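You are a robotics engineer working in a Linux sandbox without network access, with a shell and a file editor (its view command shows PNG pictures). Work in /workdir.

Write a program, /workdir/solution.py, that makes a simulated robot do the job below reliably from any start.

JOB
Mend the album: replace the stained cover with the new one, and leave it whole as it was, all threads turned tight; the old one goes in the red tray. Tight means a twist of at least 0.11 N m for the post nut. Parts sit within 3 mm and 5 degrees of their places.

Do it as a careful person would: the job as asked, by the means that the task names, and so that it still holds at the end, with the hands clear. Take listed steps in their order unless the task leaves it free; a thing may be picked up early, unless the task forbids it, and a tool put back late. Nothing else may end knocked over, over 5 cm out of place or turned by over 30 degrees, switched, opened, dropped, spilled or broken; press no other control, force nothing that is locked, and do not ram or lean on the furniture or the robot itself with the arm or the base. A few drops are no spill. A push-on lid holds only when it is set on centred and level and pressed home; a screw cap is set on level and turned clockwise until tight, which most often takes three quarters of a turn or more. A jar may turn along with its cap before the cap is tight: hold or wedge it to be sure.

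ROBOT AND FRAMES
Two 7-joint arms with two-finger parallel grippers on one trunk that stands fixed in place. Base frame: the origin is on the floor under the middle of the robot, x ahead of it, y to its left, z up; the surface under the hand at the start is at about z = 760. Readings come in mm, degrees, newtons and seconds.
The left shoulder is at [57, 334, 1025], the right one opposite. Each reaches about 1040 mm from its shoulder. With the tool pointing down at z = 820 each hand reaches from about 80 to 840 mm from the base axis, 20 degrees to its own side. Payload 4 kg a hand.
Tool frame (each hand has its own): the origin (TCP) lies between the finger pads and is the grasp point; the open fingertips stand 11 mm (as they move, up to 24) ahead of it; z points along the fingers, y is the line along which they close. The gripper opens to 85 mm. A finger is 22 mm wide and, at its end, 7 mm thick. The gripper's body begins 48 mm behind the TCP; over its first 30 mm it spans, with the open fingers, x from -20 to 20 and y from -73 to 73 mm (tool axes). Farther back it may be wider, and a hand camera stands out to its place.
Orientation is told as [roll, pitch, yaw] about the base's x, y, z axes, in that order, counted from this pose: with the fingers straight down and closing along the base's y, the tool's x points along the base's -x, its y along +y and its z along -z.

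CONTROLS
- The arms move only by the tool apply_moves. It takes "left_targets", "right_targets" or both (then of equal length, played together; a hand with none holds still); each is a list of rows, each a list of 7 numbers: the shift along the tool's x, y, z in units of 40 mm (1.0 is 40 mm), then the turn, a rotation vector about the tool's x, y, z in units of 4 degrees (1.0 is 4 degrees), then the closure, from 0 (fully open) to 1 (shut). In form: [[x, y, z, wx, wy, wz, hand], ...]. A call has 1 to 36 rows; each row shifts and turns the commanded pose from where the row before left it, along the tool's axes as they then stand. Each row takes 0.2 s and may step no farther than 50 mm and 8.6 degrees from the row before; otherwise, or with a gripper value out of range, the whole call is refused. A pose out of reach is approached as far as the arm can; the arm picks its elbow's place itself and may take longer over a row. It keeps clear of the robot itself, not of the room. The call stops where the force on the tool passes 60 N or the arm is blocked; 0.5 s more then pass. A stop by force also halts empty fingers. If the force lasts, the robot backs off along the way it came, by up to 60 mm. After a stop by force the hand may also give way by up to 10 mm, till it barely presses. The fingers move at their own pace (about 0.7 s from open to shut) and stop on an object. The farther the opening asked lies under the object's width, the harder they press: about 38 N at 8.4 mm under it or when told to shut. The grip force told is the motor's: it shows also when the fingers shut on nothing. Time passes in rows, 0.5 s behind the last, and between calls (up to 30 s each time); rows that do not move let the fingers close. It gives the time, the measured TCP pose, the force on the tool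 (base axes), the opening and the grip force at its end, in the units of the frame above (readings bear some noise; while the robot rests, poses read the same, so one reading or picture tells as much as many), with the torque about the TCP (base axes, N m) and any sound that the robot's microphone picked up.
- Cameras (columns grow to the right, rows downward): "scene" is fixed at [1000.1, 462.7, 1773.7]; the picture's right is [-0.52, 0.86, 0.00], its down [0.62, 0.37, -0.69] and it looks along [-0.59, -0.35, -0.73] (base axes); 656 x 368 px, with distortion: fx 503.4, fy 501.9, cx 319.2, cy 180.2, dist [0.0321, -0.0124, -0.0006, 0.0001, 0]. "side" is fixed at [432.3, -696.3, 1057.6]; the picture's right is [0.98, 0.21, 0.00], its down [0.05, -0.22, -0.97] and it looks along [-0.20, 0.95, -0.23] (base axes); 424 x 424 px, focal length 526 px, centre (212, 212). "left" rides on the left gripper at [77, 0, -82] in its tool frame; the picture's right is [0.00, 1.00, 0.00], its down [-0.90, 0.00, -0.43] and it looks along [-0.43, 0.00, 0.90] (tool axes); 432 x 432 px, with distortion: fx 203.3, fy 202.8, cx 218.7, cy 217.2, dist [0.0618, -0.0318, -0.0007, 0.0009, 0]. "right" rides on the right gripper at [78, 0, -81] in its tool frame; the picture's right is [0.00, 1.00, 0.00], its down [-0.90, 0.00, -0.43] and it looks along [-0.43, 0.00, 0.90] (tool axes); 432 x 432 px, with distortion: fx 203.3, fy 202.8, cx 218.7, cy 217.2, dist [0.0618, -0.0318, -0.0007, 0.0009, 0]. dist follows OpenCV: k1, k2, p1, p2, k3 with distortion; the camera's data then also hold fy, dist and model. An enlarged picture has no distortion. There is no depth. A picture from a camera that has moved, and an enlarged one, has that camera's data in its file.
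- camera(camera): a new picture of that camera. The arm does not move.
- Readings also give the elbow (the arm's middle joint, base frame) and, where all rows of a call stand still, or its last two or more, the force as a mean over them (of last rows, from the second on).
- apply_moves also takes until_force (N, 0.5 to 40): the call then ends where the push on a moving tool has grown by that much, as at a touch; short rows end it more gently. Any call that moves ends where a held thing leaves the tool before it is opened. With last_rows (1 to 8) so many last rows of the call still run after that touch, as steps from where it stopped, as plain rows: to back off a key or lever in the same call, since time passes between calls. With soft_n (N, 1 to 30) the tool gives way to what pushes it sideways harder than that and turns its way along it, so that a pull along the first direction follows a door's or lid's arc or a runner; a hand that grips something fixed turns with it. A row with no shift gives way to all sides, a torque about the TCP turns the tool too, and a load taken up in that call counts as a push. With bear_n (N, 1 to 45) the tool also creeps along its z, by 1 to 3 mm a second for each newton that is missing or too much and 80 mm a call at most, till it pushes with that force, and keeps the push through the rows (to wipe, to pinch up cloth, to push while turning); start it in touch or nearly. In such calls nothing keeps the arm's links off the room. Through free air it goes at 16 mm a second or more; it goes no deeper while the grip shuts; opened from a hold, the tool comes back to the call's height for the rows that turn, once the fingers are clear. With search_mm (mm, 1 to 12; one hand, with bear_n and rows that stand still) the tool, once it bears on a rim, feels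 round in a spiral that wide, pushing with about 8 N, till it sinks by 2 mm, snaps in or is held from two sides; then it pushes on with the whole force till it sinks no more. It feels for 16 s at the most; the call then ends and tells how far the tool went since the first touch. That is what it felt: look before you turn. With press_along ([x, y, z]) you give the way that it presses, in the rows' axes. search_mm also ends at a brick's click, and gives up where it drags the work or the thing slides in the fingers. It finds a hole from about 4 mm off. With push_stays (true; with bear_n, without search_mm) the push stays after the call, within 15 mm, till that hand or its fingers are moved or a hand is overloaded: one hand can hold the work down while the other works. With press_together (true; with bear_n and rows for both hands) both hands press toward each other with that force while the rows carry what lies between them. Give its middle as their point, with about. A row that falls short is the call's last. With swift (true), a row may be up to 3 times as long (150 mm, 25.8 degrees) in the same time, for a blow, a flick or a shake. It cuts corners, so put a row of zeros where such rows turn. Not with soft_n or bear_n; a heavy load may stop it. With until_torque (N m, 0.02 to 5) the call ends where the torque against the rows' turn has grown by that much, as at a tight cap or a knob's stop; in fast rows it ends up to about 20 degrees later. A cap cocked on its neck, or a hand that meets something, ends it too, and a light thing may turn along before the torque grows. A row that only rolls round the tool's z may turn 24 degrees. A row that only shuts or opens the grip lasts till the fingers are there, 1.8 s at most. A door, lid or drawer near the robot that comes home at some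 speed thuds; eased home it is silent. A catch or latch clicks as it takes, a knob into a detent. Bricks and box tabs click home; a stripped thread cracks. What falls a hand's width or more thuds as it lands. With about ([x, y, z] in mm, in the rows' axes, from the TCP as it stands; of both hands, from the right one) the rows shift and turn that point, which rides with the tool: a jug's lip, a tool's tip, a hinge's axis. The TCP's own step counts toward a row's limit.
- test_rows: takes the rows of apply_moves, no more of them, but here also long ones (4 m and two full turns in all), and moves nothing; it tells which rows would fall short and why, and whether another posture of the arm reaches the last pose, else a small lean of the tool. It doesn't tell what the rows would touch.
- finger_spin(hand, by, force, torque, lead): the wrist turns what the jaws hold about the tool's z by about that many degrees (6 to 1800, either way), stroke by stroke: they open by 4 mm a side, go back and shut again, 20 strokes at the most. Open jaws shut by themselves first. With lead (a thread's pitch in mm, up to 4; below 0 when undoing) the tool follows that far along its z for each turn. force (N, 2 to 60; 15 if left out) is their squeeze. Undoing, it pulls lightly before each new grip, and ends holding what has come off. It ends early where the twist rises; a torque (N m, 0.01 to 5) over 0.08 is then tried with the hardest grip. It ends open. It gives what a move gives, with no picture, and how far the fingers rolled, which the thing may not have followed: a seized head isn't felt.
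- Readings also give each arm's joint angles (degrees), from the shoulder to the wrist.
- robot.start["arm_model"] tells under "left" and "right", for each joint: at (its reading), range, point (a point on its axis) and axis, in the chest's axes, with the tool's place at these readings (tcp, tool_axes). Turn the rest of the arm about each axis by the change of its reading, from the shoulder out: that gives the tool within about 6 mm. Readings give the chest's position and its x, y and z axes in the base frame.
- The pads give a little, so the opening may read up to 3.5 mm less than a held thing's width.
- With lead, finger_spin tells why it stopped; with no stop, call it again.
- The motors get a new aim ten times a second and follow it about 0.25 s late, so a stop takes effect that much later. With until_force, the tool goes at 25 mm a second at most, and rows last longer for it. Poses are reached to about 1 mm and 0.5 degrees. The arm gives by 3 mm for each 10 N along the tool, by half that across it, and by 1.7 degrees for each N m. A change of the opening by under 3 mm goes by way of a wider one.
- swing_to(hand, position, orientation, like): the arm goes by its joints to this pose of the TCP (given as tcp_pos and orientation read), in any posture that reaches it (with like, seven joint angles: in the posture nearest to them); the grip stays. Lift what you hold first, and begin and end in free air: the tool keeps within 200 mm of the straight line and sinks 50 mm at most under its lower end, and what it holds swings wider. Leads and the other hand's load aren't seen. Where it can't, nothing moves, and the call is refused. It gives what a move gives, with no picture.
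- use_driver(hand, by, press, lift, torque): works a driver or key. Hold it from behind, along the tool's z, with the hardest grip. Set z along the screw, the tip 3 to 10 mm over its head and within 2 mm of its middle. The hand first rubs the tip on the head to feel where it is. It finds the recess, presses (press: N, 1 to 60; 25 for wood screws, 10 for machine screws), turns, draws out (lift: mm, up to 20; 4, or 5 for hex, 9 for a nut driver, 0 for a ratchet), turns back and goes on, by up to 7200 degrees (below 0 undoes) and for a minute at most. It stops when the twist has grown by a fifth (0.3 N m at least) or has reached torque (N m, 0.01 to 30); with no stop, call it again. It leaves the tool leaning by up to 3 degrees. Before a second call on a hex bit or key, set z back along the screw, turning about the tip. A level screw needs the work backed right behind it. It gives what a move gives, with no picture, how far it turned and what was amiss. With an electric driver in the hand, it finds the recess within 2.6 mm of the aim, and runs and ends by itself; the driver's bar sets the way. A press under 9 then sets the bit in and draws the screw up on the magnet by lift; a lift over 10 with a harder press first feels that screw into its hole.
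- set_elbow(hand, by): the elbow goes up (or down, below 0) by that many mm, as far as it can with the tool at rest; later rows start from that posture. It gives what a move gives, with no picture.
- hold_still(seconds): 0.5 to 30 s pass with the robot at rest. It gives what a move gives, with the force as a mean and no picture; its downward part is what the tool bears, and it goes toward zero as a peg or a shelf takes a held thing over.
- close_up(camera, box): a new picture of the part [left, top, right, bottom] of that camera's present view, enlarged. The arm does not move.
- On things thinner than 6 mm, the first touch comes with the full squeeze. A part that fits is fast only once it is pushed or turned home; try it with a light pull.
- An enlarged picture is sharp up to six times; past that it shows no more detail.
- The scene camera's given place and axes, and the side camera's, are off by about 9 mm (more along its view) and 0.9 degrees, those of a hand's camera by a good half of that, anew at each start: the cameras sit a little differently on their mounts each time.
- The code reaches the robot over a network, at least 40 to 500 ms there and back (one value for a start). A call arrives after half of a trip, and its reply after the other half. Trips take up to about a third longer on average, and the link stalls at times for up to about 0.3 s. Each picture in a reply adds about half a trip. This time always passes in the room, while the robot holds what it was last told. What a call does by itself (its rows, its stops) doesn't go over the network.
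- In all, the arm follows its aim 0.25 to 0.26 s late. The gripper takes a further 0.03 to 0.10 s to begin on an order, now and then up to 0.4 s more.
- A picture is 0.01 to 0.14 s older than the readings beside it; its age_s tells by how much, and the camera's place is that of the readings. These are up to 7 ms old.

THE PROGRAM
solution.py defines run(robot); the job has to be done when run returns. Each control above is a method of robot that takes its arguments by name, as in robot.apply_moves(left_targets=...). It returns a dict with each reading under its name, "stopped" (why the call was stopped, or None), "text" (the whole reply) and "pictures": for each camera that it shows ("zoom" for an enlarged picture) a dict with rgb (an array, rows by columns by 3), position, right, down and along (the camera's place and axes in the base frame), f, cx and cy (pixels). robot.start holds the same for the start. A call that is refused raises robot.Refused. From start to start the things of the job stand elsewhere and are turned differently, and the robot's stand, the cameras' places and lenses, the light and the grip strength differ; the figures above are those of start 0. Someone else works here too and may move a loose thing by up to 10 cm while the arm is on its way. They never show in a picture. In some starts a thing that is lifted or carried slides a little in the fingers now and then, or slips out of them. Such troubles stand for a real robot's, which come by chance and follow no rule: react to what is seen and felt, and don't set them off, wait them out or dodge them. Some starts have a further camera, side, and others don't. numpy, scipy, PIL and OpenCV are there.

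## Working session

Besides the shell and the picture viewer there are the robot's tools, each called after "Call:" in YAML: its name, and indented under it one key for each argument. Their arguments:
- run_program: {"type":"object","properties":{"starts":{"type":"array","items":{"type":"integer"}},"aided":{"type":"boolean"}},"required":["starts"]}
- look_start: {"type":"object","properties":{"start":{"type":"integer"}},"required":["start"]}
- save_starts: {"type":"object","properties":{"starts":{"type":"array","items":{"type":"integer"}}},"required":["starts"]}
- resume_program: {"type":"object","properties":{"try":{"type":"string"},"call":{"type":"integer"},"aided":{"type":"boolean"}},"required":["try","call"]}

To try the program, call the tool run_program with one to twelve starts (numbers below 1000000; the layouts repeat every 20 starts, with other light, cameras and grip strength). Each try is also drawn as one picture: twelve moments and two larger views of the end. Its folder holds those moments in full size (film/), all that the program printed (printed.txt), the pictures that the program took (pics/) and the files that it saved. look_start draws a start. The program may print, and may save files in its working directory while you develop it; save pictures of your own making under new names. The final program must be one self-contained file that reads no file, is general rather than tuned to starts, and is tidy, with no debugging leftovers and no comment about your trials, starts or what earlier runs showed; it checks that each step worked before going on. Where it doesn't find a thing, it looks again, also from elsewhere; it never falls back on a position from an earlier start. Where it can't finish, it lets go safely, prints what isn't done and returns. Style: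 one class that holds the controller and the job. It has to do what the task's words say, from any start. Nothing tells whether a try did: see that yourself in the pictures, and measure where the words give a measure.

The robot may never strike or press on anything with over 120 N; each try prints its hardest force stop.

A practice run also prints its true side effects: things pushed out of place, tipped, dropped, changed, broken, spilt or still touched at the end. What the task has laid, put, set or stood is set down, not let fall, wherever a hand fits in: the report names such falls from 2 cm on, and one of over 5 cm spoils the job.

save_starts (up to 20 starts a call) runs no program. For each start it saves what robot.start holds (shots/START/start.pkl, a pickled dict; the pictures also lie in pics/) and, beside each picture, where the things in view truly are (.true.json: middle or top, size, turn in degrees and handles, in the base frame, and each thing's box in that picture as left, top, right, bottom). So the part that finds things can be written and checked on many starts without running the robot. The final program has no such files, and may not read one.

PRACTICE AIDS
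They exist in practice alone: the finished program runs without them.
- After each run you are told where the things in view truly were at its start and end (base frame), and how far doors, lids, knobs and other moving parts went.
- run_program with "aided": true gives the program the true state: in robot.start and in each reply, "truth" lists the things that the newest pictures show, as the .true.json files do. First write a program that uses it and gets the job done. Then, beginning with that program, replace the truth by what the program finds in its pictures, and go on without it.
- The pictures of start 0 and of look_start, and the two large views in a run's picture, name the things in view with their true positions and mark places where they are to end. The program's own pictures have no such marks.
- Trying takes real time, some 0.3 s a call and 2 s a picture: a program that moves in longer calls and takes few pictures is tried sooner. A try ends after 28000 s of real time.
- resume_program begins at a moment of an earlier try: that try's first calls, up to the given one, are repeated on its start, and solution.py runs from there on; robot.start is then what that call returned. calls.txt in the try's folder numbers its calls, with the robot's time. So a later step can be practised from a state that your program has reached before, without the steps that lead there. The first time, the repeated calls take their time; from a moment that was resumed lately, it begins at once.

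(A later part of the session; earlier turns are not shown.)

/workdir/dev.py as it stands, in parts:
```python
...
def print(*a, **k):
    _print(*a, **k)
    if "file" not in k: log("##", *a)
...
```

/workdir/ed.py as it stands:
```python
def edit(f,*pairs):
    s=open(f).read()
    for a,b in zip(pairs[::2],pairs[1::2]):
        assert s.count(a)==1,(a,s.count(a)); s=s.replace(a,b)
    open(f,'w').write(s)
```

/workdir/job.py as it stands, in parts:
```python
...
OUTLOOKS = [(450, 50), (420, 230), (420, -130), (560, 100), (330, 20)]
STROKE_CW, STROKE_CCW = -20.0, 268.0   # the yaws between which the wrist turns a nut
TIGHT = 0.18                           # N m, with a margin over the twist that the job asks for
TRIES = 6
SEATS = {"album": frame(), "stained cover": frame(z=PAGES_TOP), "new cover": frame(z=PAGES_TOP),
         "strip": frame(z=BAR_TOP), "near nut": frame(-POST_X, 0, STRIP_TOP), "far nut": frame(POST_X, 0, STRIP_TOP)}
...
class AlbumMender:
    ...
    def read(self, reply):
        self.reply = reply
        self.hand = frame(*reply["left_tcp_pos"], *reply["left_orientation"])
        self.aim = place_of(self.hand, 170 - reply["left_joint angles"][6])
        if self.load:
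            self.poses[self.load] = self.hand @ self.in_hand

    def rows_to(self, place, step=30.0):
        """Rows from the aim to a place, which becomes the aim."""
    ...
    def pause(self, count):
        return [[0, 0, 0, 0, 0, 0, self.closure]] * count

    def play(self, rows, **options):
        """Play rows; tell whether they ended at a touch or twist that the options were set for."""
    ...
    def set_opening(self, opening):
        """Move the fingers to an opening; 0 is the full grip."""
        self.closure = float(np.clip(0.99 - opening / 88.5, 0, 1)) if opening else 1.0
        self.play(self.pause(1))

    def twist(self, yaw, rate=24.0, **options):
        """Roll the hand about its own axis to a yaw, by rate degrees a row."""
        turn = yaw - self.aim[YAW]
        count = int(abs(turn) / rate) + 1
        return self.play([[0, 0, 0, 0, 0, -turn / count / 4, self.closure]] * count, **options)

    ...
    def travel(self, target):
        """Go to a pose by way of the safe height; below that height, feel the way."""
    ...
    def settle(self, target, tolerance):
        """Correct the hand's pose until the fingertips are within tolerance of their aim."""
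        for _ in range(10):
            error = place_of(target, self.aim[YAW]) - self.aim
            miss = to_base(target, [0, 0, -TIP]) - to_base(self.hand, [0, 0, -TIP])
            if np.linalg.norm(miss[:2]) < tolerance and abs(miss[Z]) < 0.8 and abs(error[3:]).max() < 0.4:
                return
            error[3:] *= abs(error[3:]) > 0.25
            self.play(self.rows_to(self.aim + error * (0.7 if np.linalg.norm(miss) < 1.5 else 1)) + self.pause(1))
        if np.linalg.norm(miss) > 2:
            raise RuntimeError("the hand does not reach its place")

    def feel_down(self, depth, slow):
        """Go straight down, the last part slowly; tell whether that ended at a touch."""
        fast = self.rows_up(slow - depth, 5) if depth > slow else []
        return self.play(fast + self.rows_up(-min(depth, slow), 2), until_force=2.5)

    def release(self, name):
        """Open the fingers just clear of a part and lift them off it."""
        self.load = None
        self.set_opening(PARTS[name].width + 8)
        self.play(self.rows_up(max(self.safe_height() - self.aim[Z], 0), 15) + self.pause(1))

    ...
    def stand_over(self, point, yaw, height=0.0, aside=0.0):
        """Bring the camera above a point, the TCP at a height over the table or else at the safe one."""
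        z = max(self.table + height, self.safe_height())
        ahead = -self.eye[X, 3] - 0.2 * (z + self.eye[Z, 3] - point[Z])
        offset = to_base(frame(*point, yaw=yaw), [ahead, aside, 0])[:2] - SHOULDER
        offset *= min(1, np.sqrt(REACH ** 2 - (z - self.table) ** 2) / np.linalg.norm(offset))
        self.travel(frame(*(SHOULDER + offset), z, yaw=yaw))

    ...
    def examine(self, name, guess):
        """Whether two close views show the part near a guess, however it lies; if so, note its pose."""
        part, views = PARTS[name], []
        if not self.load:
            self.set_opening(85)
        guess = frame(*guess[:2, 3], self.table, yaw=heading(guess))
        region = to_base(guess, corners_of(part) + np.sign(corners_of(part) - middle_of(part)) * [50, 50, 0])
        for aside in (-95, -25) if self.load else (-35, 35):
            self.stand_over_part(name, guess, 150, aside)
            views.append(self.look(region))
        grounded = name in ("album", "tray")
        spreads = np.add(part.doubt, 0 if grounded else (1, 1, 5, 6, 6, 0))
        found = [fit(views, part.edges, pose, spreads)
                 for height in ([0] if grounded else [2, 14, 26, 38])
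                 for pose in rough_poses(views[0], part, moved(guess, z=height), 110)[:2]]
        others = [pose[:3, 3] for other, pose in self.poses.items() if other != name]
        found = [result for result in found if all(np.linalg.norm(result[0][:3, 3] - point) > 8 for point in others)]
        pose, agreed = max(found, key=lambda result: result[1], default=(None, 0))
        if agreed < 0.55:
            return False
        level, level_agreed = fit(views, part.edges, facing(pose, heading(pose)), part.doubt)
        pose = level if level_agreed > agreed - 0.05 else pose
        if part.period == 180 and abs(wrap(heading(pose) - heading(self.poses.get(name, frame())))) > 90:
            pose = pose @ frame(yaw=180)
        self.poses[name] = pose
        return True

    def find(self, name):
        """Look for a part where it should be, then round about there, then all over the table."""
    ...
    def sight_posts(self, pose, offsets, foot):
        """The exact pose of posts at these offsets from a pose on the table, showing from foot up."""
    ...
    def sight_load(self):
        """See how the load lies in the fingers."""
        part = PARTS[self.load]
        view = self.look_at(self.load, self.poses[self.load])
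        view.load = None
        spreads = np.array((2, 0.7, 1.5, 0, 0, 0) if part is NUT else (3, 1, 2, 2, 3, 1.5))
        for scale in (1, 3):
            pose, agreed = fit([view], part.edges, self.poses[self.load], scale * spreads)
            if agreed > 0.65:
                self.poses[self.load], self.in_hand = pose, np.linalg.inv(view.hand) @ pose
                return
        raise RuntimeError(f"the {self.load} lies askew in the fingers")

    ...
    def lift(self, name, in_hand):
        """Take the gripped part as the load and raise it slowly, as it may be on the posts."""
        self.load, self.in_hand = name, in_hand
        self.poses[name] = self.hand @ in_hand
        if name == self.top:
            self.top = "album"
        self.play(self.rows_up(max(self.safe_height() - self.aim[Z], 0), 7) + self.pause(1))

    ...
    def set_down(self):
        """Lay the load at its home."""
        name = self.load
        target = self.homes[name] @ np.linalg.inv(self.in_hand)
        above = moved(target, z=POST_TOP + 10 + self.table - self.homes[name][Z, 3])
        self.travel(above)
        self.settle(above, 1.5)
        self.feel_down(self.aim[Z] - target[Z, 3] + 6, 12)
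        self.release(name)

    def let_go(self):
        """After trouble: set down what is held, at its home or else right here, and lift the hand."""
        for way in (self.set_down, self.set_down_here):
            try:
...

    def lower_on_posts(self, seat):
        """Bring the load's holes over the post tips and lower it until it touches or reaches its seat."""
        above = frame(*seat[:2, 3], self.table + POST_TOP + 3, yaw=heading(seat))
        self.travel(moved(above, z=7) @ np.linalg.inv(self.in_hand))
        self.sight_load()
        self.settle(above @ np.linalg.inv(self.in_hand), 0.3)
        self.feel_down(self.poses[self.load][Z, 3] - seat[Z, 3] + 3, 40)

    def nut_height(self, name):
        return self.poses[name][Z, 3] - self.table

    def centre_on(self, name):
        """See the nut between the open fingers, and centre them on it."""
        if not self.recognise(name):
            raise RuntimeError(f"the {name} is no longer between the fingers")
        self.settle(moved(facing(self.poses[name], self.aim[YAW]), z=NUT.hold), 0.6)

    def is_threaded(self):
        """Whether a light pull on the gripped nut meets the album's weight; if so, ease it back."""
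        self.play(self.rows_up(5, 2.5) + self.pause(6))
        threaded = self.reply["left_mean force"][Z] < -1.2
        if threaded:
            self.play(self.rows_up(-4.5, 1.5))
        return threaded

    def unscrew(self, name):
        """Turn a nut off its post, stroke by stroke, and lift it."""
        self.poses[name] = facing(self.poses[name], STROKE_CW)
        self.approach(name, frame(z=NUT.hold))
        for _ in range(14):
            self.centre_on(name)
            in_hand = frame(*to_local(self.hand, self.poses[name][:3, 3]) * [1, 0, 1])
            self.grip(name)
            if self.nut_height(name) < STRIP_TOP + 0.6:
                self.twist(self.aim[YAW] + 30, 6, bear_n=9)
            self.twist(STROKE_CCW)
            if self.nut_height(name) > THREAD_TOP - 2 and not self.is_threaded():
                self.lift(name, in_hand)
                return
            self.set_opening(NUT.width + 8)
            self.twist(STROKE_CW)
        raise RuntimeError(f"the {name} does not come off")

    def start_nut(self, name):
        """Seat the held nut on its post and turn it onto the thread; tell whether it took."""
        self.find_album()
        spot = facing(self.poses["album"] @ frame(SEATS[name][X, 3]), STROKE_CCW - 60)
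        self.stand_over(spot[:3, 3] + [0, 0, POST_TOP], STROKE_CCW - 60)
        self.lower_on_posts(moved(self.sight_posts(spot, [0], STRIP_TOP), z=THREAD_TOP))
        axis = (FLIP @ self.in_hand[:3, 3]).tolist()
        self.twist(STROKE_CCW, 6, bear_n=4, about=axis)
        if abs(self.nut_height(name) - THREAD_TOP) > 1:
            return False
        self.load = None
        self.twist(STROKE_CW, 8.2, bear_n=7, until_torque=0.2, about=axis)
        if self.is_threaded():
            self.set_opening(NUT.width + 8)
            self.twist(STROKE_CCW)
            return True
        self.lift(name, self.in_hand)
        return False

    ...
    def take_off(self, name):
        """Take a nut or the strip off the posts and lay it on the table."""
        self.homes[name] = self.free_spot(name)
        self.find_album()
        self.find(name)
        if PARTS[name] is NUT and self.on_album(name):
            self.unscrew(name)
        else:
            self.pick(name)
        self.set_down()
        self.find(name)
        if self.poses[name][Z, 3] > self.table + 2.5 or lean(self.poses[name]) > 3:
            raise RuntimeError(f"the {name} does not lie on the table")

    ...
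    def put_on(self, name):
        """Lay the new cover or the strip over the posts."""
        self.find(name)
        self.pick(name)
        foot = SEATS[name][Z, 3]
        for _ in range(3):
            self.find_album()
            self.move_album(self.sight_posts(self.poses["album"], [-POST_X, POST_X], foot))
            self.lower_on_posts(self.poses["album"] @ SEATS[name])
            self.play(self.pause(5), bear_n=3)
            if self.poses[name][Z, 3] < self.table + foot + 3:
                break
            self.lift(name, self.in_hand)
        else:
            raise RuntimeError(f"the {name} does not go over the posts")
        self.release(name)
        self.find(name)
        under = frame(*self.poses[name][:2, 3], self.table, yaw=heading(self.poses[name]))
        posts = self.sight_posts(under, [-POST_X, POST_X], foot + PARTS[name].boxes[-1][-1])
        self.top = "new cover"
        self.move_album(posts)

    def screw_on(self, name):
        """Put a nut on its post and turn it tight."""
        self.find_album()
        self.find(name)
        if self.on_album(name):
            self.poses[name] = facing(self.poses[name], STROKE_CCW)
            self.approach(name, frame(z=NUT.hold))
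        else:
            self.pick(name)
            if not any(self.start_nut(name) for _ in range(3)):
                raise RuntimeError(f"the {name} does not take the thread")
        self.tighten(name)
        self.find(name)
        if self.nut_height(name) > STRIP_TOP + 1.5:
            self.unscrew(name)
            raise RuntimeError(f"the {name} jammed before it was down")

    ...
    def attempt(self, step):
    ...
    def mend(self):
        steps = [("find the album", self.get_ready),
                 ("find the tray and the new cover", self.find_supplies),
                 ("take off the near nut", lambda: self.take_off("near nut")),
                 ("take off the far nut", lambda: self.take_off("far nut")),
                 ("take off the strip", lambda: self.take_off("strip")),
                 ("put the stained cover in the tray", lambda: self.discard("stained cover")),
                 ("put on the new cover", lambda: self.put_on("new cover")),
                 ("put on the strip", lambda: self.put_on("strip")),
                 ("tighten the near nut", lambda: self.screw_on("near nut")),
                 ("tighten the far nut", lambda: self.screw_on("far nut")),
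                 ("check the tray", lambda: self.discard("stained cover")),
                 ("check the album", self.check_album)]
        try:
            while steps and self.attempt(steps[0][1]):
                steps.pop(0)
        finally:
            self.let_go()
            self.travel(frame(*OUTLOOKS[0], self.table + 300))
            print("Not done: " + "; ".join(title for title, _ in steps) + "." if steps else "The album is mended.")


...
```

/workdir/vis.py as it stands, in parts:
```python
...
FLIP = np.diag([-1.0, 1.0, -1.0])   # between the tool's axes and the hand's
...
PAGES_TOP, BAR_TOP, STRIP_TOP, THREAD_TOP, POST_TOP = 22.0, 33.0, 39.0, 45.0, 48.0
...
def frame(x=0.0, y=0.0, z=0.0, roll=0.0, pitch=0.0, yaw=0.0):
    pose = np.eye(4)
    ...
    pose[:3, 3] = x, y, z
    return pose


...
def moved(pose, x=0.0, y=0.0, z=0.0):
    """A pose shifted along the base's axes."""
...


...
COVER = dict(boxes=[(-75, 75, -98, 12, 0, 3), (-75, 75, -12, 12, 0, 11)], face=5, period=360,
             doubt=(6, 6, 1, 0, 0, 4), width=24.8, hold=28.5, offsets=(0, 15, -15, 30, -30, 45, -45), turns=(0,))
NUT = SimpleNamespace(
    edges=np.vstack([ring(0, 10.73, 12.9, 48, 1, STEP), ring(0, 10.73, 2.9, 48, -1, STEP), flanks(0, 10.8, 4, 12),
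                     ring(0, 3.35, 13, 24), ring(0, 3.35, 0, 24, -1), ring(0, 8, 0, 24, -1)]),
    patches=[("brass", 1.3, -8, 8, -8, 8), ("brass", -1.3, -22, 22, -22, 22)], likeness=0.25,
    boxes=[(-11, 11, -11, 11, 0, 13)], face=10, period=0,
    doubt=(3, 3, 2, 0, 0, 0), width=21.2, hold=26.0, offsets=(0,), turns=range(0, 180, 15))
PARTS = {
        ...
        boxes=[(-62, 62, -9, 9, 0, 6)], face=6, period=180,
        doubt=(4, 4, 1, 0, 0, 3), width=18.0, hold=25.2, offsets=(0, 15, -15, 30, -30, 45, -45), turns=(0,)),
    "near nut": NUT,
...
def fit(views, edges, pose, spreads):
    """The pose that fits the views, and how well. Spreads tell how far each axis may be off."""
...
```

View /workdir/t.png

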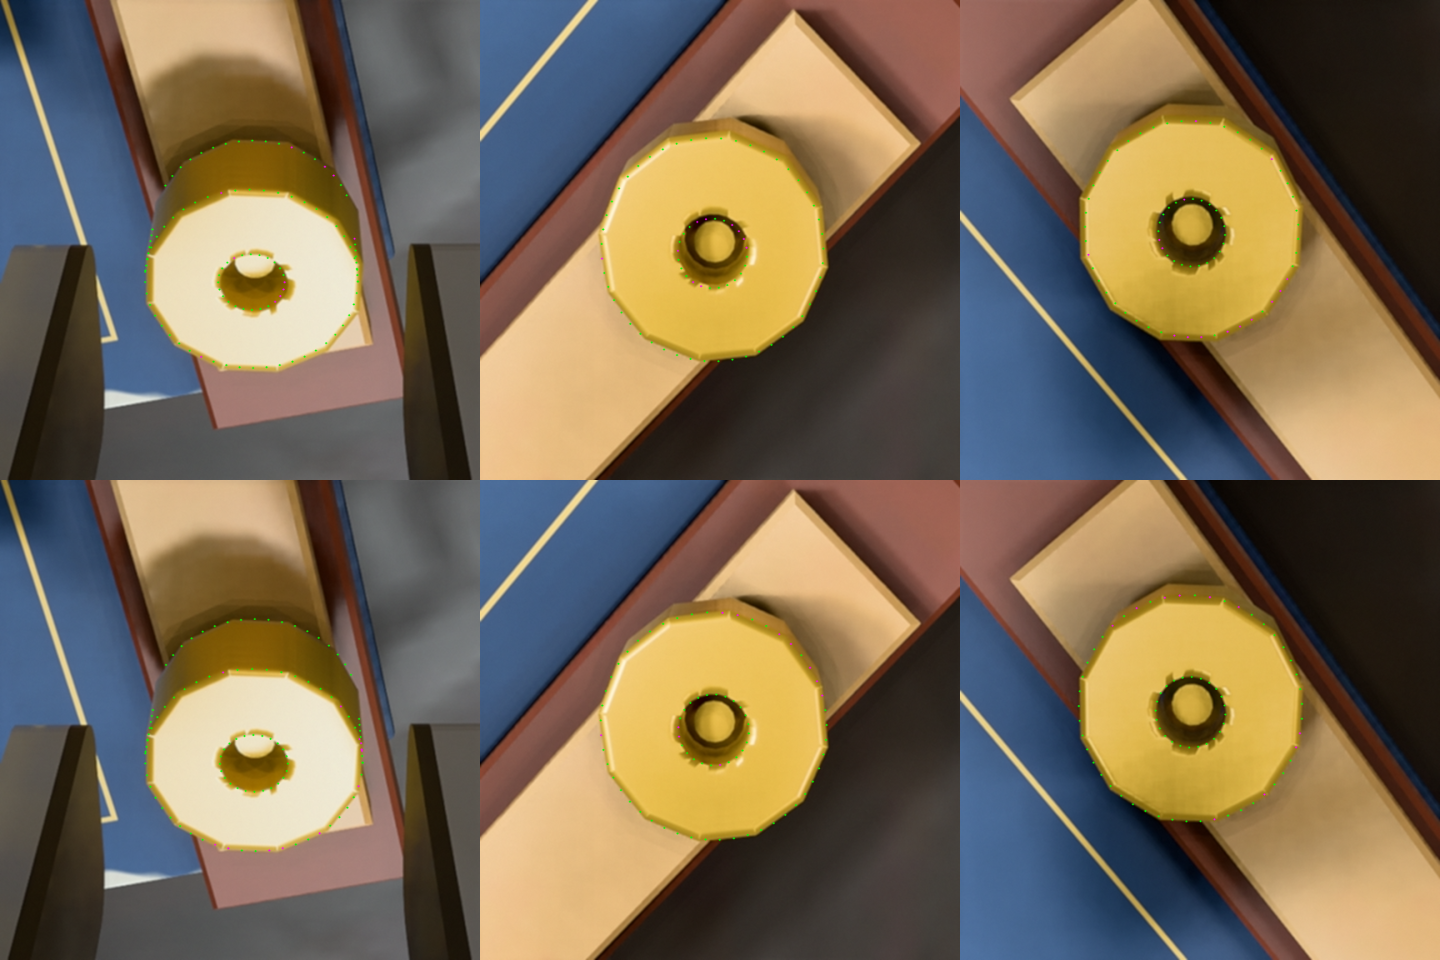

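```bash
cd /workdir && cat > e1.py <<'EOF'
from ed import edit
edit('vis.py','doubt=(3, 3, 2, 0, 0, 0), width=21.2','doubt=(3, 3, 0, 0, 0, 0), width=21.2')
edit('job.py',
'''TIGHT = 0.18 ''','''STROKE_RISE = 0.8                      # how far a stroke moves a nut along its post
TIGHT = 0.18 ''',
'''self.aim + error * (0.7 if np.linalg.norm(miss) < 1.5 else 1)) + self.pause(1))''',
'''self.aim + error * (0.7 if np.linalg.norm(miss) < 1.5 else 1)) + self.pause(2))''',
'''        spreads = np.array((2, 0.7, 1.5, 0, 0, 0) if part is NUT else (3, 1, 2, 2, 3, 1.5))
        for scale in (1, 3):
            pose, agreed = fit([view], part.edges, self.poses[self.load], scale * spreads)
''','''        for spreads in (part.play, np.add(part.play, (5, 2, 4, 5, 8, 3))):
            pose, agreed = fit([view], part.edges, self.poses[self.load], spreads)
''',
'''        """Bring the load's holes over the post tips and lower it until it touches or reaches its seat."""''',
'''        """Lower the load's holes over the posts, circling if it catches; tell whether it reached its seat."""''',
'''        self.feel_down(self.poses[self.load][Z, 3] - seat[Z, 3] + 3, 40)
''','''        self.feel_down(self.poses[self.load][Z, 3] - seat[Z, 3] + 3, 40)
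        centre = self.aim.copy()
        for radius in (0, 1.0, 2.0):
            turns = np.radians(np.arange(0, 361, 45) if radius else [])
            rows = [row for turn in turns
                    for row in self.rows_to(np.r_[centre[:2] + radius * np.array([np.cos(turn), np.sin(turn)]), self.aim[2:]])]
            self.play(rows + self.rows_to(np.r_[centre[:2], self.aim[2:]]) + self.pause(4), bear_n=3.5)
            if abs(self.poses[self.load][Z, 3] - seat[Z, 3]) < tolerance:
                return True
        return False
''',
'def lower_on_posts(self, seat):','def lower_on_posts(self, seat, tolerance):',
'''    def centre_on(self, name):''','''    def count_stroke(self, name, rise):
        self.poses[name][Z, 3] = self.table + np.clip(self.nut_height(name) + rise, STRIP_TOP, THREAD_TOP)

    def centre_on(self, name):''',
'''            if self.nut_height(name) > THREAD_TOP - 2 and not self.is_threaded():
                self.lift(name, in_hand)
''','''            self.count_stroke(name, STROKE_RISE)
            if self.nut_height(name) > THREAD_TOP - 1 and not self.is_threaded():
                self.lift(name, in_hand)
''',
'''SEATS[name][X, 3]), STROKE_CCW - 60)
        self.stand_over(spot[:3, 3] + [0, 0, POST_TOP], STROKE_CCW - 60)
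        self.lower_on_posts(moved(self.sight_posts(spot, [0], STRIP_TOP), z=THREAD_TOP))
        axis = (FLIP @ self.in_hand[:3, 3]).tolist()
        self.twist(STROKE_CCW, 6, bear_n=4, about=axis)
        if abs(self.nut_height(name) - THREAD_TOP) > 1:
            return False
        self.load = None
        self.twist(STROKE_CW, 8.2, bear_n=7, until_torque=0.2, about=axis)
        if self.is_threaded():
''','''SEATS[name][X, 3]), STROKE_CCW)
        self.stand_over(spot[:3, 3] + [0, 0, POST_TOP], STROKE_CCW)
        if not self.lower_on_posts(moved(self.sight_posts(spot, [0], STRIP_TOP), z=THREAD_TOP), 1.0):
            return False
        self.load = None
        self.twist(STROKE_CW, 8.2, bear_n=7, until_torque=0.2, about=(FLIP @ self.in_hand[:3, 3]).tolist())
        if self.is_threaded():
            self.count_stroke(name, -STROKE_RISE)
''',
'''                self.release(name)
                return
            self.set_opening(NUT.width + 8)
''','''                self.release(name)
                return
            self.count_stroke(name, -STROKE_RISE)
            self.set_opening(NUT.width + 8)
''',
'''            self.lower_on_posts(self.poses["album"] @ SEATS[name])
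            self.play(self.pause(5), bear_n=3)
            if self.poses[name][Z, 3] < self.table + foot + 3:
                break
''','''            if self.lower_on_posts(self.poses["album"] @ SEATS[name], 3.0):
                break
''',
'for _ in range(3)):\n                raise RuntimeError(f"the {name} does not take','for _ in range(2)):\n                raise RuntimeError(f"the {name} does not take',
'''        self.find(name)
        if self.nut_height(name) > STRIP_TOP + 1.5:
''','''        if self.nut_height(name) > STRIP_TOP + 1.5:
''',
'''        pose = level if level_agreed > agreed - 0.05 else pose
''','''        if level_agreed > agreed - 0.05:
            pose = moved(level, z=self.table - level[Z, 3]) if level[Z, 3] < self.table + 2 else level
''',
'''        try:
            while steps and self.attempt(steps[0][1]):
                steps.pop(0)
        finally:
            self.let_go()
            self.travel(frame(*OUTLOOKS[0], self.table + 300))
            print(''','''        while steps and self.attempt(steps[0][1]):
            steps.pop(0)
        self.attempt(lambda: self.travel(frame(*OUTLOOKS[0], self.table + 300)))
        print(''',
)
edit('vis.py','doubt=(6, 6, 1, 0, 0, 4), width','doubt=(6, 6, 1, 0, 0, 4), play=(3, 1, 2, 2, 3, 1.5), width',
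'doubt=(3, 3, 0, 0, 0, 0), width','doubt=(3, 3, 0, 0, 0, 0), play=(2, 0.7, 0, 0, 0, 0), width',
'doubt=(4, 4, 1, 0, 0, 3), width','doubt=(4, 4, 1, 0, 0, 3), play=(3, 1, 2, 0, 3, 1.5), width')
EOF
python e1.py && cat vis.py job.py dev.py > solution.py && python -c "import ast;ast.parse(open('solution.py').read())" && grep -n "is_threaded" -A3 runs/017_start7/log.txt | cut -c1-150 | head -30; sed -n '/def let_go/,/def set_down_here/p' job.py
```

```text
67:    is_threaded [] t=179.1
68-      play t=181.2 8 {} [383.3 161.7 832.9   0.    0.2 268.1] F[-0.18, 0.17, -3.12] T-0.01 op 20.9  
69:      is_threaded -> True
70-      fit v[23] near nut q=0.93 [383.7 162.1 803.4   0.   -0.  -20. ] moved [ 0.7  0.3  0.3  0.  -0.   0. ] err [-0.3  0.1 -0.1] yaw 54.0 tilt 0
71-      settle 0.6 n=3 [0.28, -0.53, -0.19, 0.0, -0.0, -0.1]
72:    is_threaded [] t=196.0
73-      play t=198.1 8 {} [383.6 162.2 834.1  -0.1   0.1 267.6] F[-0.22, 0.32, -3.02] T-0.01 op 20.9  
74:      is_threaded -> True
75-      hand/picture differ [0.5, 0.13, -0.31, -0.02, 0.06, 0.07]
76-      fit v[24] near nut q=0.94 [384.5 163.3 804.5   0.   -0.  -20. ] moved [ 0.3  1.4  1.1  0.  -0.   0. ] err [-0.5  0.3 -0. ] yaw 127.0 tilt 0
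77-      settle 0.6 n=1 [0.2, 0.11, 0.37, -0.3, -0.3, -0.2]
78:    is_threaded [] t=211.0
79-      play t=213.2 8 {} [384.3 163.  834.9  -0.2   0.2 267.8] F[-0.28, -0.02, -0.43] T-0.02 op 21.1  
80:      is_threaded -> False
81-  set_down [] t=214.3
82-      settle 1.5 n=1 [-0.02, -0.39, -0.27, 0.0, 0.0, 0.0]
83-      play t=224.3 17 {'until_force': 2.5} [489.9 204.3 785.4   0.   -0.   90. ] F[0.5, 0.7, 0.9] T0.03 op 21.1 es on the row's line, as far along 
--
120:    is_threaded [] t=348.6
121-      play t=350.8 8 {} [464.8 148.4 833.8   0.3   0.1 267.8] F[0.11, -0.11, -3.43] T0.01 op 21.0  
122:      is_threaded -> True
123-      hand/picture differ [0.33, 0.04, -0.11, -0.0, 0.01, 0.1]
124-      fit v[37] near nut q=0.91 [464.8 148.  804.3   0.   -0.  -20. ] moved [ 0.5  0.2  0.6  0.  -0.   0. ] err [-0.2 -0.  -0.2] yaw 126.0 tilt 0
125-      settle 0.6 n=0 [-0.15, 0.39, -0.21, 0.1, 0.1, 0.0]
126:    is_threaded [] t=362.8
127-      play t=364.9 8 {} [464.8 147.6 835.1   0.1   0.  267.8] F[-0.09, 0.08, -0.17] T-0.01 op 20.8  
128:      is_threaded -> False
129-  set_down [] t=366.1
130-      settle 1.5 n=1 [-0.41, 0.08, -0.49, 0.1, -0.2, 0.1]
131-      play t=378.0 17 {'until_force': 2.5} [542.6 192.7 786.1  -0.1   0.2  14.9] F[0.0, -0.5, 0.5] T-0.02 op 20.8 es on the row's line, as far alo
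    def let_go(self):
        """After trouble: set down what is held, at its home or else right here, and lift the hand."""
        for way in (self.set_down, self.set_down_here):
            try:
                if self.load:
                    way()
            except (RuntimeError, self.robot.Refused) as trouble:
                print(f"While setting down: {trouble}.")
        if self.closure == 1:
            self.load = None
            self.set_opening(self.reply["left_opening"] + 8)
        self.play(self.rows_up(max(self.safe_height() - self.aim[Z], 0), 10) + self.pause(1))

    def set_down_here(self):
```

Call:
run_program:
  starts: [100,101,102,103,104,105,106,107]
  aided: true

```text
start 100: the program ran to its end; ended at 916 s after 506 calls; force stops 0; side effects: album on the floor; album cover on the floor; album strip on the floor; picture: runs/018_start100/film.png
truly, at the start (base frame, mm): album middle [430.0, 85.0, 784.0], turned -113.0 degrees; new cover middle [362.0, 274.0, 777.0], turned -99.0 degrees; spine strip middle [447.0, 125.0, 796.0], turned -113.0 degrees; post nut middle [409.0, 141.0, 805.0], turned -113.0 degrees; post nut middle [486.0, 108.0, 805.0], turned -113.0 degrees; stained cover middle [430.0, 85.0, 787.0], turned -113.0 degrees; red tray top [377.0, -120.0, 764.0], turned -90.0 degrees; red tray middle [377.0, -120.0, 771.0], turned -90.0 degrees; blank board middle [615.0, -30.0, 761.0], turned 2.0 degrees; blank board middle [620.0, 70.0, 761.0], turned -3.0 degrees; cover board middle [615.0, 220.0, 761.0], turned -87.0 degrees; bone folder middle [725.0, 288.0, 763.0], turned -82.0 degrees; pencil middle [745.0, 0.0, 764.0], turned 82.0 degrees
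truly, at the end (base frame, mm): album middle [539.0, 435.0, 55.0], turned -84.0 degrees; new cover middle [541.0, 424.0, 55.0], turned 95.0 degrees; spine strip middle [555.0, 381.0, 3.0], turned -81.0 degrees; post nut middle [468.0, 176.0, 766.0], turned 168.0 degrees; post nut middle [542.0, 188.0, 766.0], turned 159.0 degrees; stained cover middle [375.0, -131.0, 769.0], turned -90.0 degrees; red tray top [377.0, -120.0, 764.0], turned -90.0 degrees; blank board middle [621.0, 68.0, 761.0], turned -2.0 degrees; red tray middle [377.0, -120.0, 771.0], turned -90.0 degrees; blank board middle [615.0, -30.0, 761.0], turned 2.0 degrees; cover rest middle [362.0, 275.0, 766.0], turned -9.0 degrees; cover board middle [615.0, 220.0, 761.0], turned -87.0 degrees; red thread middle [618.0, -551.0, 763.0]; red thread tail middle [608.0, -571.0, 763.0]; eraser middle [730.0, 160.0, 766.0], turned -70.0 degrees; pencil middle [745.0, 0.0, 764.0], turned 82.0 degrees
truly, parts that move: lamp switch turns from -12 (shut) to 12 (open) degrees: 12 at the start, 12 to 12 on the way, 12 at the end; lamp post turns from 0 (shut) to 60 (open) degrees: 0 at the start, 0 to 0 on the way, 0 at the end
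Trouble: the new cover slipped out of the fingers.
The new cover is not where it was; looking for it.
The new cover is not where it was; looking for it.
Trouble: the new cover is nowhere to be seen.
The new cover is not where it was; looking for it.
Trouble: the new cover is nowhere to be seen.
The new cover is not where it was; looking for it.
Trouble: the new cover is nowhere to be seen.
The new cover is not where it was; looking for it.
Trouble: the new cover is nowhere to be seen.
The new cover is not where it was; looking for it.
Trouble: the new cover is nowhere to be seen.
The new cover is not where it was; looking for it.
Trouble: the new cover is nowhere to be seen.
Not done: tighten the near nut; tighten the far nut; check the tray; check the album.
robot time 916.1 real 1582 views 123 calls 379

start 101: the program ran to its end; ended at 1299 s after 610 calls; force stops 0; side effects: none; picture: runs/018_start101/film.png
truly, at the start (base frame, mm): album middle [528.0, 35.0, 784.0], turned -85.0 degrees; new cover middle [447.0, 220.0, 777.0], turned -82.0 degrees; spine strip middle [524.0, 78.0, 796.0], turned -85.0 degrees; post nut middle [482.0, 74.0, 805.0], turned -85.0 degrees; post nut middle [565.0, 82.0, 805.0], turned -85.0 degrees; stained cover middle [528.0, 35.0, 787.0], turned -85.0 degrees; red tray top [477.0, -170.0, 764.0], turned -90.0 degrees; red tray middle [477.0, -170.0, 771.0], turned -90.0 degrees; blank board middle [715.0, -80.0, 761.0], turned 2.0 degrees; blank board middle [720.0, 20.0, 761.0], turned -3.0 degrees; pencil middle [845.0, -50.0, 764.0], turned 82.0 degrees
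truly, at the end (base frame, mm): album middle [483.0, 63.0, 784.0], turned 50.0 degrees; new cover middle [483.0, 63.0, 787.0], turned 50.0 degrees; spine strip middle [456.0, 29.0, 796.0], turned 51.0 degrees; post nut middle [488.0, 3.0, 805.0], turned 169.0 degrees; post nut middle [423.0, 57.0, 806.0], turned -30.0 degrees; stained cover middle [509.0, -204.0, 769.0], turned -94.0 degrees; red tray top [515.0, -195.0, 764.0], turned -94.0 degrees; cover rest middle [447.0, 220.0, 766.0], turned 8.0 degrees; red tray middle [515.0, -195.0, 771.0], turned -94.0 degrees; blank board middle [720.0, 20.0, 761.0], turned -3.0 degrees; cover board middle [715.0, 170.0, 761.0], turned -87.0 degrees; blank board middle [715.0, -80.0, 761.0], turned 2.0 degrees
The near nut is not where it was; looking for it.
The stained cover is not where it was; looking for it.
The stained cover is not where it was; looking for it.
Trouble: the new cover slipped out of the fingers.
The new cover is not where it was; looking for it.
The near nut is not where it was; looking for it.
The new cover is not where it was; looking for it.
Trouble: the far nut slipped out of the fingers.
The far nut is not where it was; looking for it.
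Trouble: the far nut is no longer between the fingers.
The new cover is not where it was; looking for it.
The stained cover is not where it was; looking for it.
The album is mended.
robot time 1299.2 real 2475 views 128 calls 481

start 102: the program ran to its end; ended at 1052 s after 539 calls; force stops 0; side effects: none; picture: runs/018_start102/film.png
truly, at the start (base frame, mm): album middle [388.0, 83.0, 784.0], turned -55.0 degrees; new cover middle [431.0, 265.0, 777.0], turned -68.0 degrees; spine strip middle [363.0, 118.0, 796.0], turned -55.0 degrees; post nut middle [329.0, 94.0, 805.0], turned -55.0 degrees; post nut middle [398.0, 142.0, 805.0], turned -55.0 degrees; stained cover middle [388.0, 83.0, 787.0], turned -55.0 degrees; red tray top [377.0, -120.0, 764.0], turned -90.0 degrees; red tray middle [377.0, -120.0, 771.0], turned -90.0 degrees; cover rest middle [431.0, 265.0, 766.0], turned 22.0 degrees; blank board middle [615.0, -30.0, 761.0], turned 2.0 degrees; cover board middle [615.0, 220.0, 761.0], turned -87.0 degrees; blank board middle [620.0, 70.0, 761.0], turned -3.0 degrees; bone folder middle [725.0, 288.0, 763.0], turned -82.0 degrees; eraser middle [730.0, 160.0, 766.0], turned -70.0 degrees; pencil middle [745.0, 0.0, 764.0], turned 82.0 degrees
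truly, at the end (base frame, mm): album middle [396.0, 157.0, 784.0], turned 156.0 degrees; new cover middle [396.0, 157.0, 787.0], turned 157.0 degrees; spine strip middle [435.0, 140.0, 796.0], turned 156.0 degrees; post nut middle [452.0, 178.0, 805.0], turned -109.0 degrees; post nut middle [418.0, 102.0, 805.0], turned -86.0 degrees; stained cover middle [377.0, -129.0, 769.0], turned -90.0 degrees; red tray top [377.0, -120.0, 764.0], turned -90.0 degrees; blank board middle [620.0, 70.0, 761.0], turned -3.0 degrees; red tray middle [377.0, -120.0, 771.0], turned -90.0 degrees; blank board middle [615.0, -30.0, 761.0], turned 2.0 degrees; cover rest middle [468.0, 281.0, 766.0], turned 50.0 degrees; cover board middle [615.0, 220.0, 761.0], turned -87.0 degrees; red thread middle [618.0, -551.0, 763.0]; red thread tail middle [608.0, -571.0, 763.0]; eraser middle [730.0, 160.0, 766.0], turned -70.0 degrees; pencil middle [745.0, 0.0, 764.0], turned 82.0 degrees
The stained cover is not where it was; looking for it.
The stained cover is not where it was; looking for it.
The new cover is not where it was; looking for it.
The near nut is not where it was; looking for it.
The album is mended.
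robot time 1052.2 real 2052 views 107 calls 431

start 103: the program ran to its end; ended at 1348 s after 642 calls; force stops 0; side effects: scrap tray was pushed out of place; picture: runs/018_start103/film.png
truly, at the start (base frame, mm): album middle [488.0, -36.0, 784.0], turned -104.0 degrees; new cover middle [545.0, 131.0, 777.0], turned -105.0 degrees; spine strip middle [499.0, 6.0, 796.0], turned -104.0 degrees; post nut middle [458.0, 16.0, 805.0], turned -104.0 degrees; post nut middle [540.0, -4.0, 805.0], turned -104.0 degrees; stained cover middle [488.0, -36.0, 787.0], turned -104.0 degrees; red tray top [477.0, -220.0, 764.0], turned -90.0 degrees; red tray middle [477.0, -220.0, 771.0], turned -90.0 degrees; blank board middle [715.0, -130.0, 761.0], turned 2.0 degrees; blank board middle [720.0, -30.0, 761.0], turned -3.0 degrees
truly, at the end (base frame, mm): album middle [343.0, -118.0, 784.0], turned -122.0 degrees; new cover middle [344.0, -118.0, 787.0], turned -122.0 degrees; spine strip middle [366.0, -82.0, 796.0], turned -121.0 degrees; post nut middle [331.0, -59.0, 805.0], turned 9.0 degrees; post nut middle [402.0, -104.0, 805.0], turned 120.0 degrees; stained cover middle [528.0, -248.0, 769.0], turned -104.0 degrees; red tray top [530.0, -239.0, 764.0], turned -104.0 degrees; cover rest middle [504.0, 178.0, 766.0], turned -27.0 degrees; red tray middle [530.0, -239.0, 771.0], turned -104.0 degrees; cover board middle [715.0, 120.0, 761.0], turned -87.0 degrees; blank board middle [720.0, -30.0, 761.0], turned -3.0 degrees; blank board middle [715.0, -130.0, 761.0], turned 2.0 degrees
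Trouble: stopped in row 3 (left hand): the held thing left the tool; the commanded pose is now the measured one.
The new cover is not where it was; looking for it.
Trouble: stopped in row 3 (left hand): the held thing left the tool; the commanded pose is now the measured one.
The new cover is not where it was; looking for it.
Trouble: the far nut is no longer between the fingers.
The new cover is not where it was; looking for it.
Trouble: the far nut is no longer between the fingers.
The tray is not where it was; looking for it.
The stained cover is not where it was; looking for it.
The new cover is not where it was; looking for it.
The album is mended.
robot time 1348.1 real 2713 views 132 calls 506

start 104: the program ran to its end; ended at 934 s after 496 calls; force stops 0; side effects: none; picture: runs/018_start104/film.png
truly, at the start (base frame, mm): album middle [374.0, 111.0, 784.0], turned -84.0 degrees; new cover middle [333.0, 252.0, 777.0], turned -92.0 degrees; spine strip middle [370.0, 154.0, 796.0], turned -84.0 degrees; post nut middle [328.0, 150.0, 805.0], turned -84.0 degrees; post nut middle [411.0, 158.0, 805.0], turned -84.0 degrees; stained cover middle [374.0, 111.0, 787.0], turned -84.0 degrees; red tray top [377.0, -120.0, 764.0], turned -90.0 degrees; red tray middle [377.0, -120.0, 771.0], turned -90.0 degrees; blank board middle [615.0, -30.0, 761.0], turned 2.0 degrees; blank board middle [620.0, 70.0, 761.0], turned -3.0 degrees; pencil middle [745.0, 0.0, 764.0], turned 82.0 degrees; bone folder middle [725.0, 288.0, 763.0], turned -82.0 degrees; cover board middle [615.0, 220.0, 761.0], turned -87.0 degrees; thread roll middle [802.0, -177.0, 783.0], turned -78.0 degrees
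truly, at the end (base frame, mm): album middle [372.0, 112.0, 784.0], turned -72.0 degrees; new cover middle [373.0, 112.0, 787.0], turned -71.0 degrees; spine strip middle [359.0, 153.0, 796.0], turned -71.0 degrees; post nut middle [319.0, 140.0, 805.0], turned 30.0 degrees; post nut middle [399.0, 166.0, 805.0], turned 27.0 degrees; stained cover middle [377.0, -130.0, 769.0], turned -90.0 degrees; red tray top [377.0, -120.0, 764.0], turned -90.0 degrees; blank board middle [620.0, 70.0, 761.0], turned -3.0 degrees; red tray middle [377.0, -120.0, 771.0], turned -90.0 degrees; blank board middle [615.0, -30.0, 761.0], turned 2.0 degrees; cover rest middle [333.0, 252.0, 766.0], turned -2.0 degrees; cover board middle [615.0, 220.0, 761.0], turned -87.0 degrees; red thread middle [618.0, -551.0, 763.0]; red thread tail middle [608.0, -571.0, 763.0]; pencil middle [745.0, 0.0, 764.0], turned 82.0 degrees; eraser middle [730.0, 160.0, 766.0], turned -70.0 degrees
The album is mended.
robot time 933.9 real 1959 views 94 calls 400

start 105: the program ran to its end; ended at 1328 s after 716 calls; force stops 0; side effects: cover board was pushed out of place; blank board was pushed out of place; pencil was pushed out of place; blank board was pushed out of place; picture: runs/018_start105/film.png
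truly, at the start (base frame, mm): album middle [412.0, 17.0, 784.0], turned -125.0 degrees; new cover middle [378.0, 227.0, 777.0], turned -101.0 degrees; spine strip middle [436.0, 52.0, 796.0], turned -125.0 degrees; post nut middle [402.0, 76.0, 805.0], turned -125.0 degrees; post nut middle [471.0, 28.0, 805.0], turned -125.0 degrees; stained cover middle [412.0, 17.0, 787.0], turned -125.0 degrees; red tray top [377.0, -170.0, 764.0], turned -90.0 degrees; red tray middle [377.0, -170.0, 771.0], turned -90.0 degrees; blank board middle [615.0, -80.0, 761.0], turned 2.0 degrees; cover board middle [615.0, 170.0, 761.0], turned -87.0 degrees; blank board middle [620.0, 20.0, 761.0], turned -3.0 degrees
truly, at the end (base frame, mm): album middle [445.0, 79.0, 784.0], turned 161.0 degrees; new cover middle [446.0, 79.0, 787.0], turned 161.0 degrees; spine strip middle [486.0, 64.0, 796.0], turned 161.0 degrees; post nut middle [361.0, 39.0, 766.0], turned 92.0 degrees; post nut middle [513.0, 92.0, 770.0], turned 66.0 degrees; stained cover middle [382.0, -200.0, 769.0], turned -96.0 degrees; red tray top [383.0, -193.0, 764.0], turned -96.0 degrees; cover rest middle [378.0, 227.0, 766.0], turned -11.0 degrees; blank board middle [679.0, 82.0, 761.0], turned -44.0 degrees; red tray middle [383.0, -193.0, 771.0], turned -96.0 degrees; cover board middle [630.0, 235.0, 761.0], turned -90.0 degrees; blank board middle [684.0, -76.0, 761.0], turned -6.0 degrees; eraser middle [731.0, 112.0, 766.0], turned -67.0 degrees; red thread middle [618.0, -601.0, 763.0]; red thread tail middle [608.0, -621.0, 763.0]; pencil middle [769.0, -52.0, 764.0], turned 85.0 degrees
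Trouble: the far nut slipped out of the fingers.
The far nut is not where it was; looking for it.
The far nut is not where it was; looking for it.
The stained cover is not where it was; looking for it.
The near nut is not where it was; looking for it.
Trouble: the near nut is nowhere to be seen.
The near nut is not where it was; looking for it.
Trouble: the near nut is nowhere to be seen.
The near nut is not where it was; looking for it.
Trouble: the near nut is nowhere to be seen.
The near nut is not where it was; looking for it.
Trouble: the near nut is nowhere to be seen.
The near nut is not where it was; looking for it.
Trouble: the near nut is nowhere to be seen.
The near nut is not where it was; looking for it.
Trouble: the near nut is nowhere to be seen.
Not done: tighten the near nut; tighten the far nut; check the tray; check the album.
robot time 1327.8 real 2039 views 213 calls 500

start 106: the program ran to its end; ended at 923 s after 480 calls; force stops 0; side effects: none; picture: runs/018_start106/film.png
truly, at the start (base frame, mm): album middle [385.0, 77.0, 784.0], turned -87.0 degrees; new cover middle [341.0, 215.0, 777.0], turned -94.0 degrees; spine strip middle [383.0, 120.0, 796.0], turned -87.0 degrees; post nut middle [341.0, 118.0, 805.0], turned -87.0 degrees; post nut middle [425.0, 122.0, 805.0], turned -87.0 degrees; stained cover middle [385.0, 77.0, 787.0], turned -87.0 degrees; red tray top [377.0, -120.0, 764.0], turned -90.0 degrees; red tray middle [377.0, -120.0, 771.0], turned -90.0 degrees; blank board middle [615.0, -30.0, 761.0], turned 2.0 degrees; cover board middle [615.0, 220.0, 761.0], turned -87.0 degrees; cover rest middle [341.0, 215.0, 766.0], turned -4.0 degrees; bone folder middle [725.0, 288.0, 763.0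], turned -82.0 degrees; blank board middle [620.0, 70.0, 761.0], turned -3.0 degrees; pencil middle [745.0, 0.0, 764.0], turned 82.0 degrees; eraser middle [730.0, 160.0, 766.0], turned -70.0 degrees
truly, at the end (base frame, mm): album middle [385.0, 71.0, 784.0], turned -80.0 degrees; new cover middle [385.0, 71.0, 787.0], turned -80.0 degrees; spine strip middle [377.0, 114.0, 796.0], turned -79.0 degrees; post nut middle [336.0, 107.0, 805.0], turned 15.0 degrees; post nut middle [419.0, 121.0, 805.0], turned 26.0 degrees; stained cover middle [377.0, -129.0, 769.0], turned -90.0 degrees; red tray top [377.0, -120.0, 764.0], turned -90.0 degrees; blank board middle [620.0, 70.0, 761.0], turned -3.0 degrees; red tray middle [377.0, -120.0, 771.0], turned -90.0 degrees; blank board middle [615.0, -30.0, 761.0], turned 2.0 degrees; cover rest middle [341.0, 215.0, 766.0], turned -4.0 degrees; cover board middle [615.0, 220.0, 761.0], turned -87.0 degrees; red thread middle [618.0, -551.0, 763.0]; red thread tail middle [608.0, -571.0, 763.0]; eraser middle [730.0, 160.0, 766.0], turned -70.0 degrees; pencil middle [745.0, 0.0, 764.0], turned 82.0 degrees
The album is mended.
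robot time 922.7 real 1867 views 94 calls 384

start 107: the program ran to its end; ended at 1052 s after 496 calls; force stops 0; side effects: none; picture: runs/018_start107/film.png
truly, at the start (base frame, mm): album middle [418.0, 114.0, 784.0], turned -102.0 degrees; new cover middle [449.0, 291.0, 777.0], turned -66.0 degrees; spine strip middle [426.0, 156.0, 796.0], turned -102.0 degrees; post nut middle [385.0, 164.0, 805.0], turned -102.0 degrees; post nut middle [468.0, 147.0, 805.0], turned -102.0 degrees; stained cover middle [418.0, 114.0, 787.0], turned -102.0 degrees; red tray top [427.0, -70.0, 764.0], turned -90.0 degrees; red tray middle [427.0, -70.0, 771.0], turned -90.0 degrees; cover board middle [665.0, 270.0, 761.0], turned -87.0 degrees; blank board middle [665.0, 20.0, 761.0], turned 2.0 degrees; bone folder middle [775.0, 339.0, 763.0], turned -82.0 degrees; blank board middle [670.0, 120.0, 761.0], turned -3.0 degrees; eraser middle [780.0, 210.0, 766.0], turned -70.0 degrees
truly, at the end (base frame, mm): album middle [422.0, 123.0, 784.0], turned -98.0 degrees; new cover middle [422.0, 122.0, 787.0], turned -98.0 degrees; spine strip middle [428.0, 165.0, 796.0], turned -98.0 degrees; post nut middle [509.0, 214.0, 766.0], turned -41.0 degrees; post nut middle [543.0, 185.0, 766.0], turned 174.0 degrees; stained cover middle [425.0, -81.0, 769.0], turned -90.0 degrees; red tray top [427.0, -70.0, 764.0], turned -90.0 degrees; red tray middle [427.0, -70.0, 771.0], turned -90.0 degrees; blank board middle [665.0, 20.0, 761.0], turned 2.0 degrees; blank board middle [670.0, 120.0, 761.0], turned -3.0 degrees; cover rest middle [449.0, 291.0, 766.0], turned 24.0 degrees; red thread tail middle [658.0, -521.0, 763.0]; red thread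 middle [668.0, -501.0, 763.0]; cover board middle [665.0, 270.0, 761.0], turned -87.0 degrees
The tray is not where it was; looking for it.
Trouble: the near nut slipped out of the fingers.
The near nut is not where it was; looking for it.
Trouble: the near nut is no longer under the hand.
Trouble: the near nut does not take the thread.
Trouble: the near nut does not take the thread.
Trouble: the near nut does not take the thread.
Trouble: the near nut slipped out of the fingers.
Not done: tighten the near nut; tighten the far nut; check the tray; check the album.
robot time 1051.8 real 1656 views 103 calls 386
```

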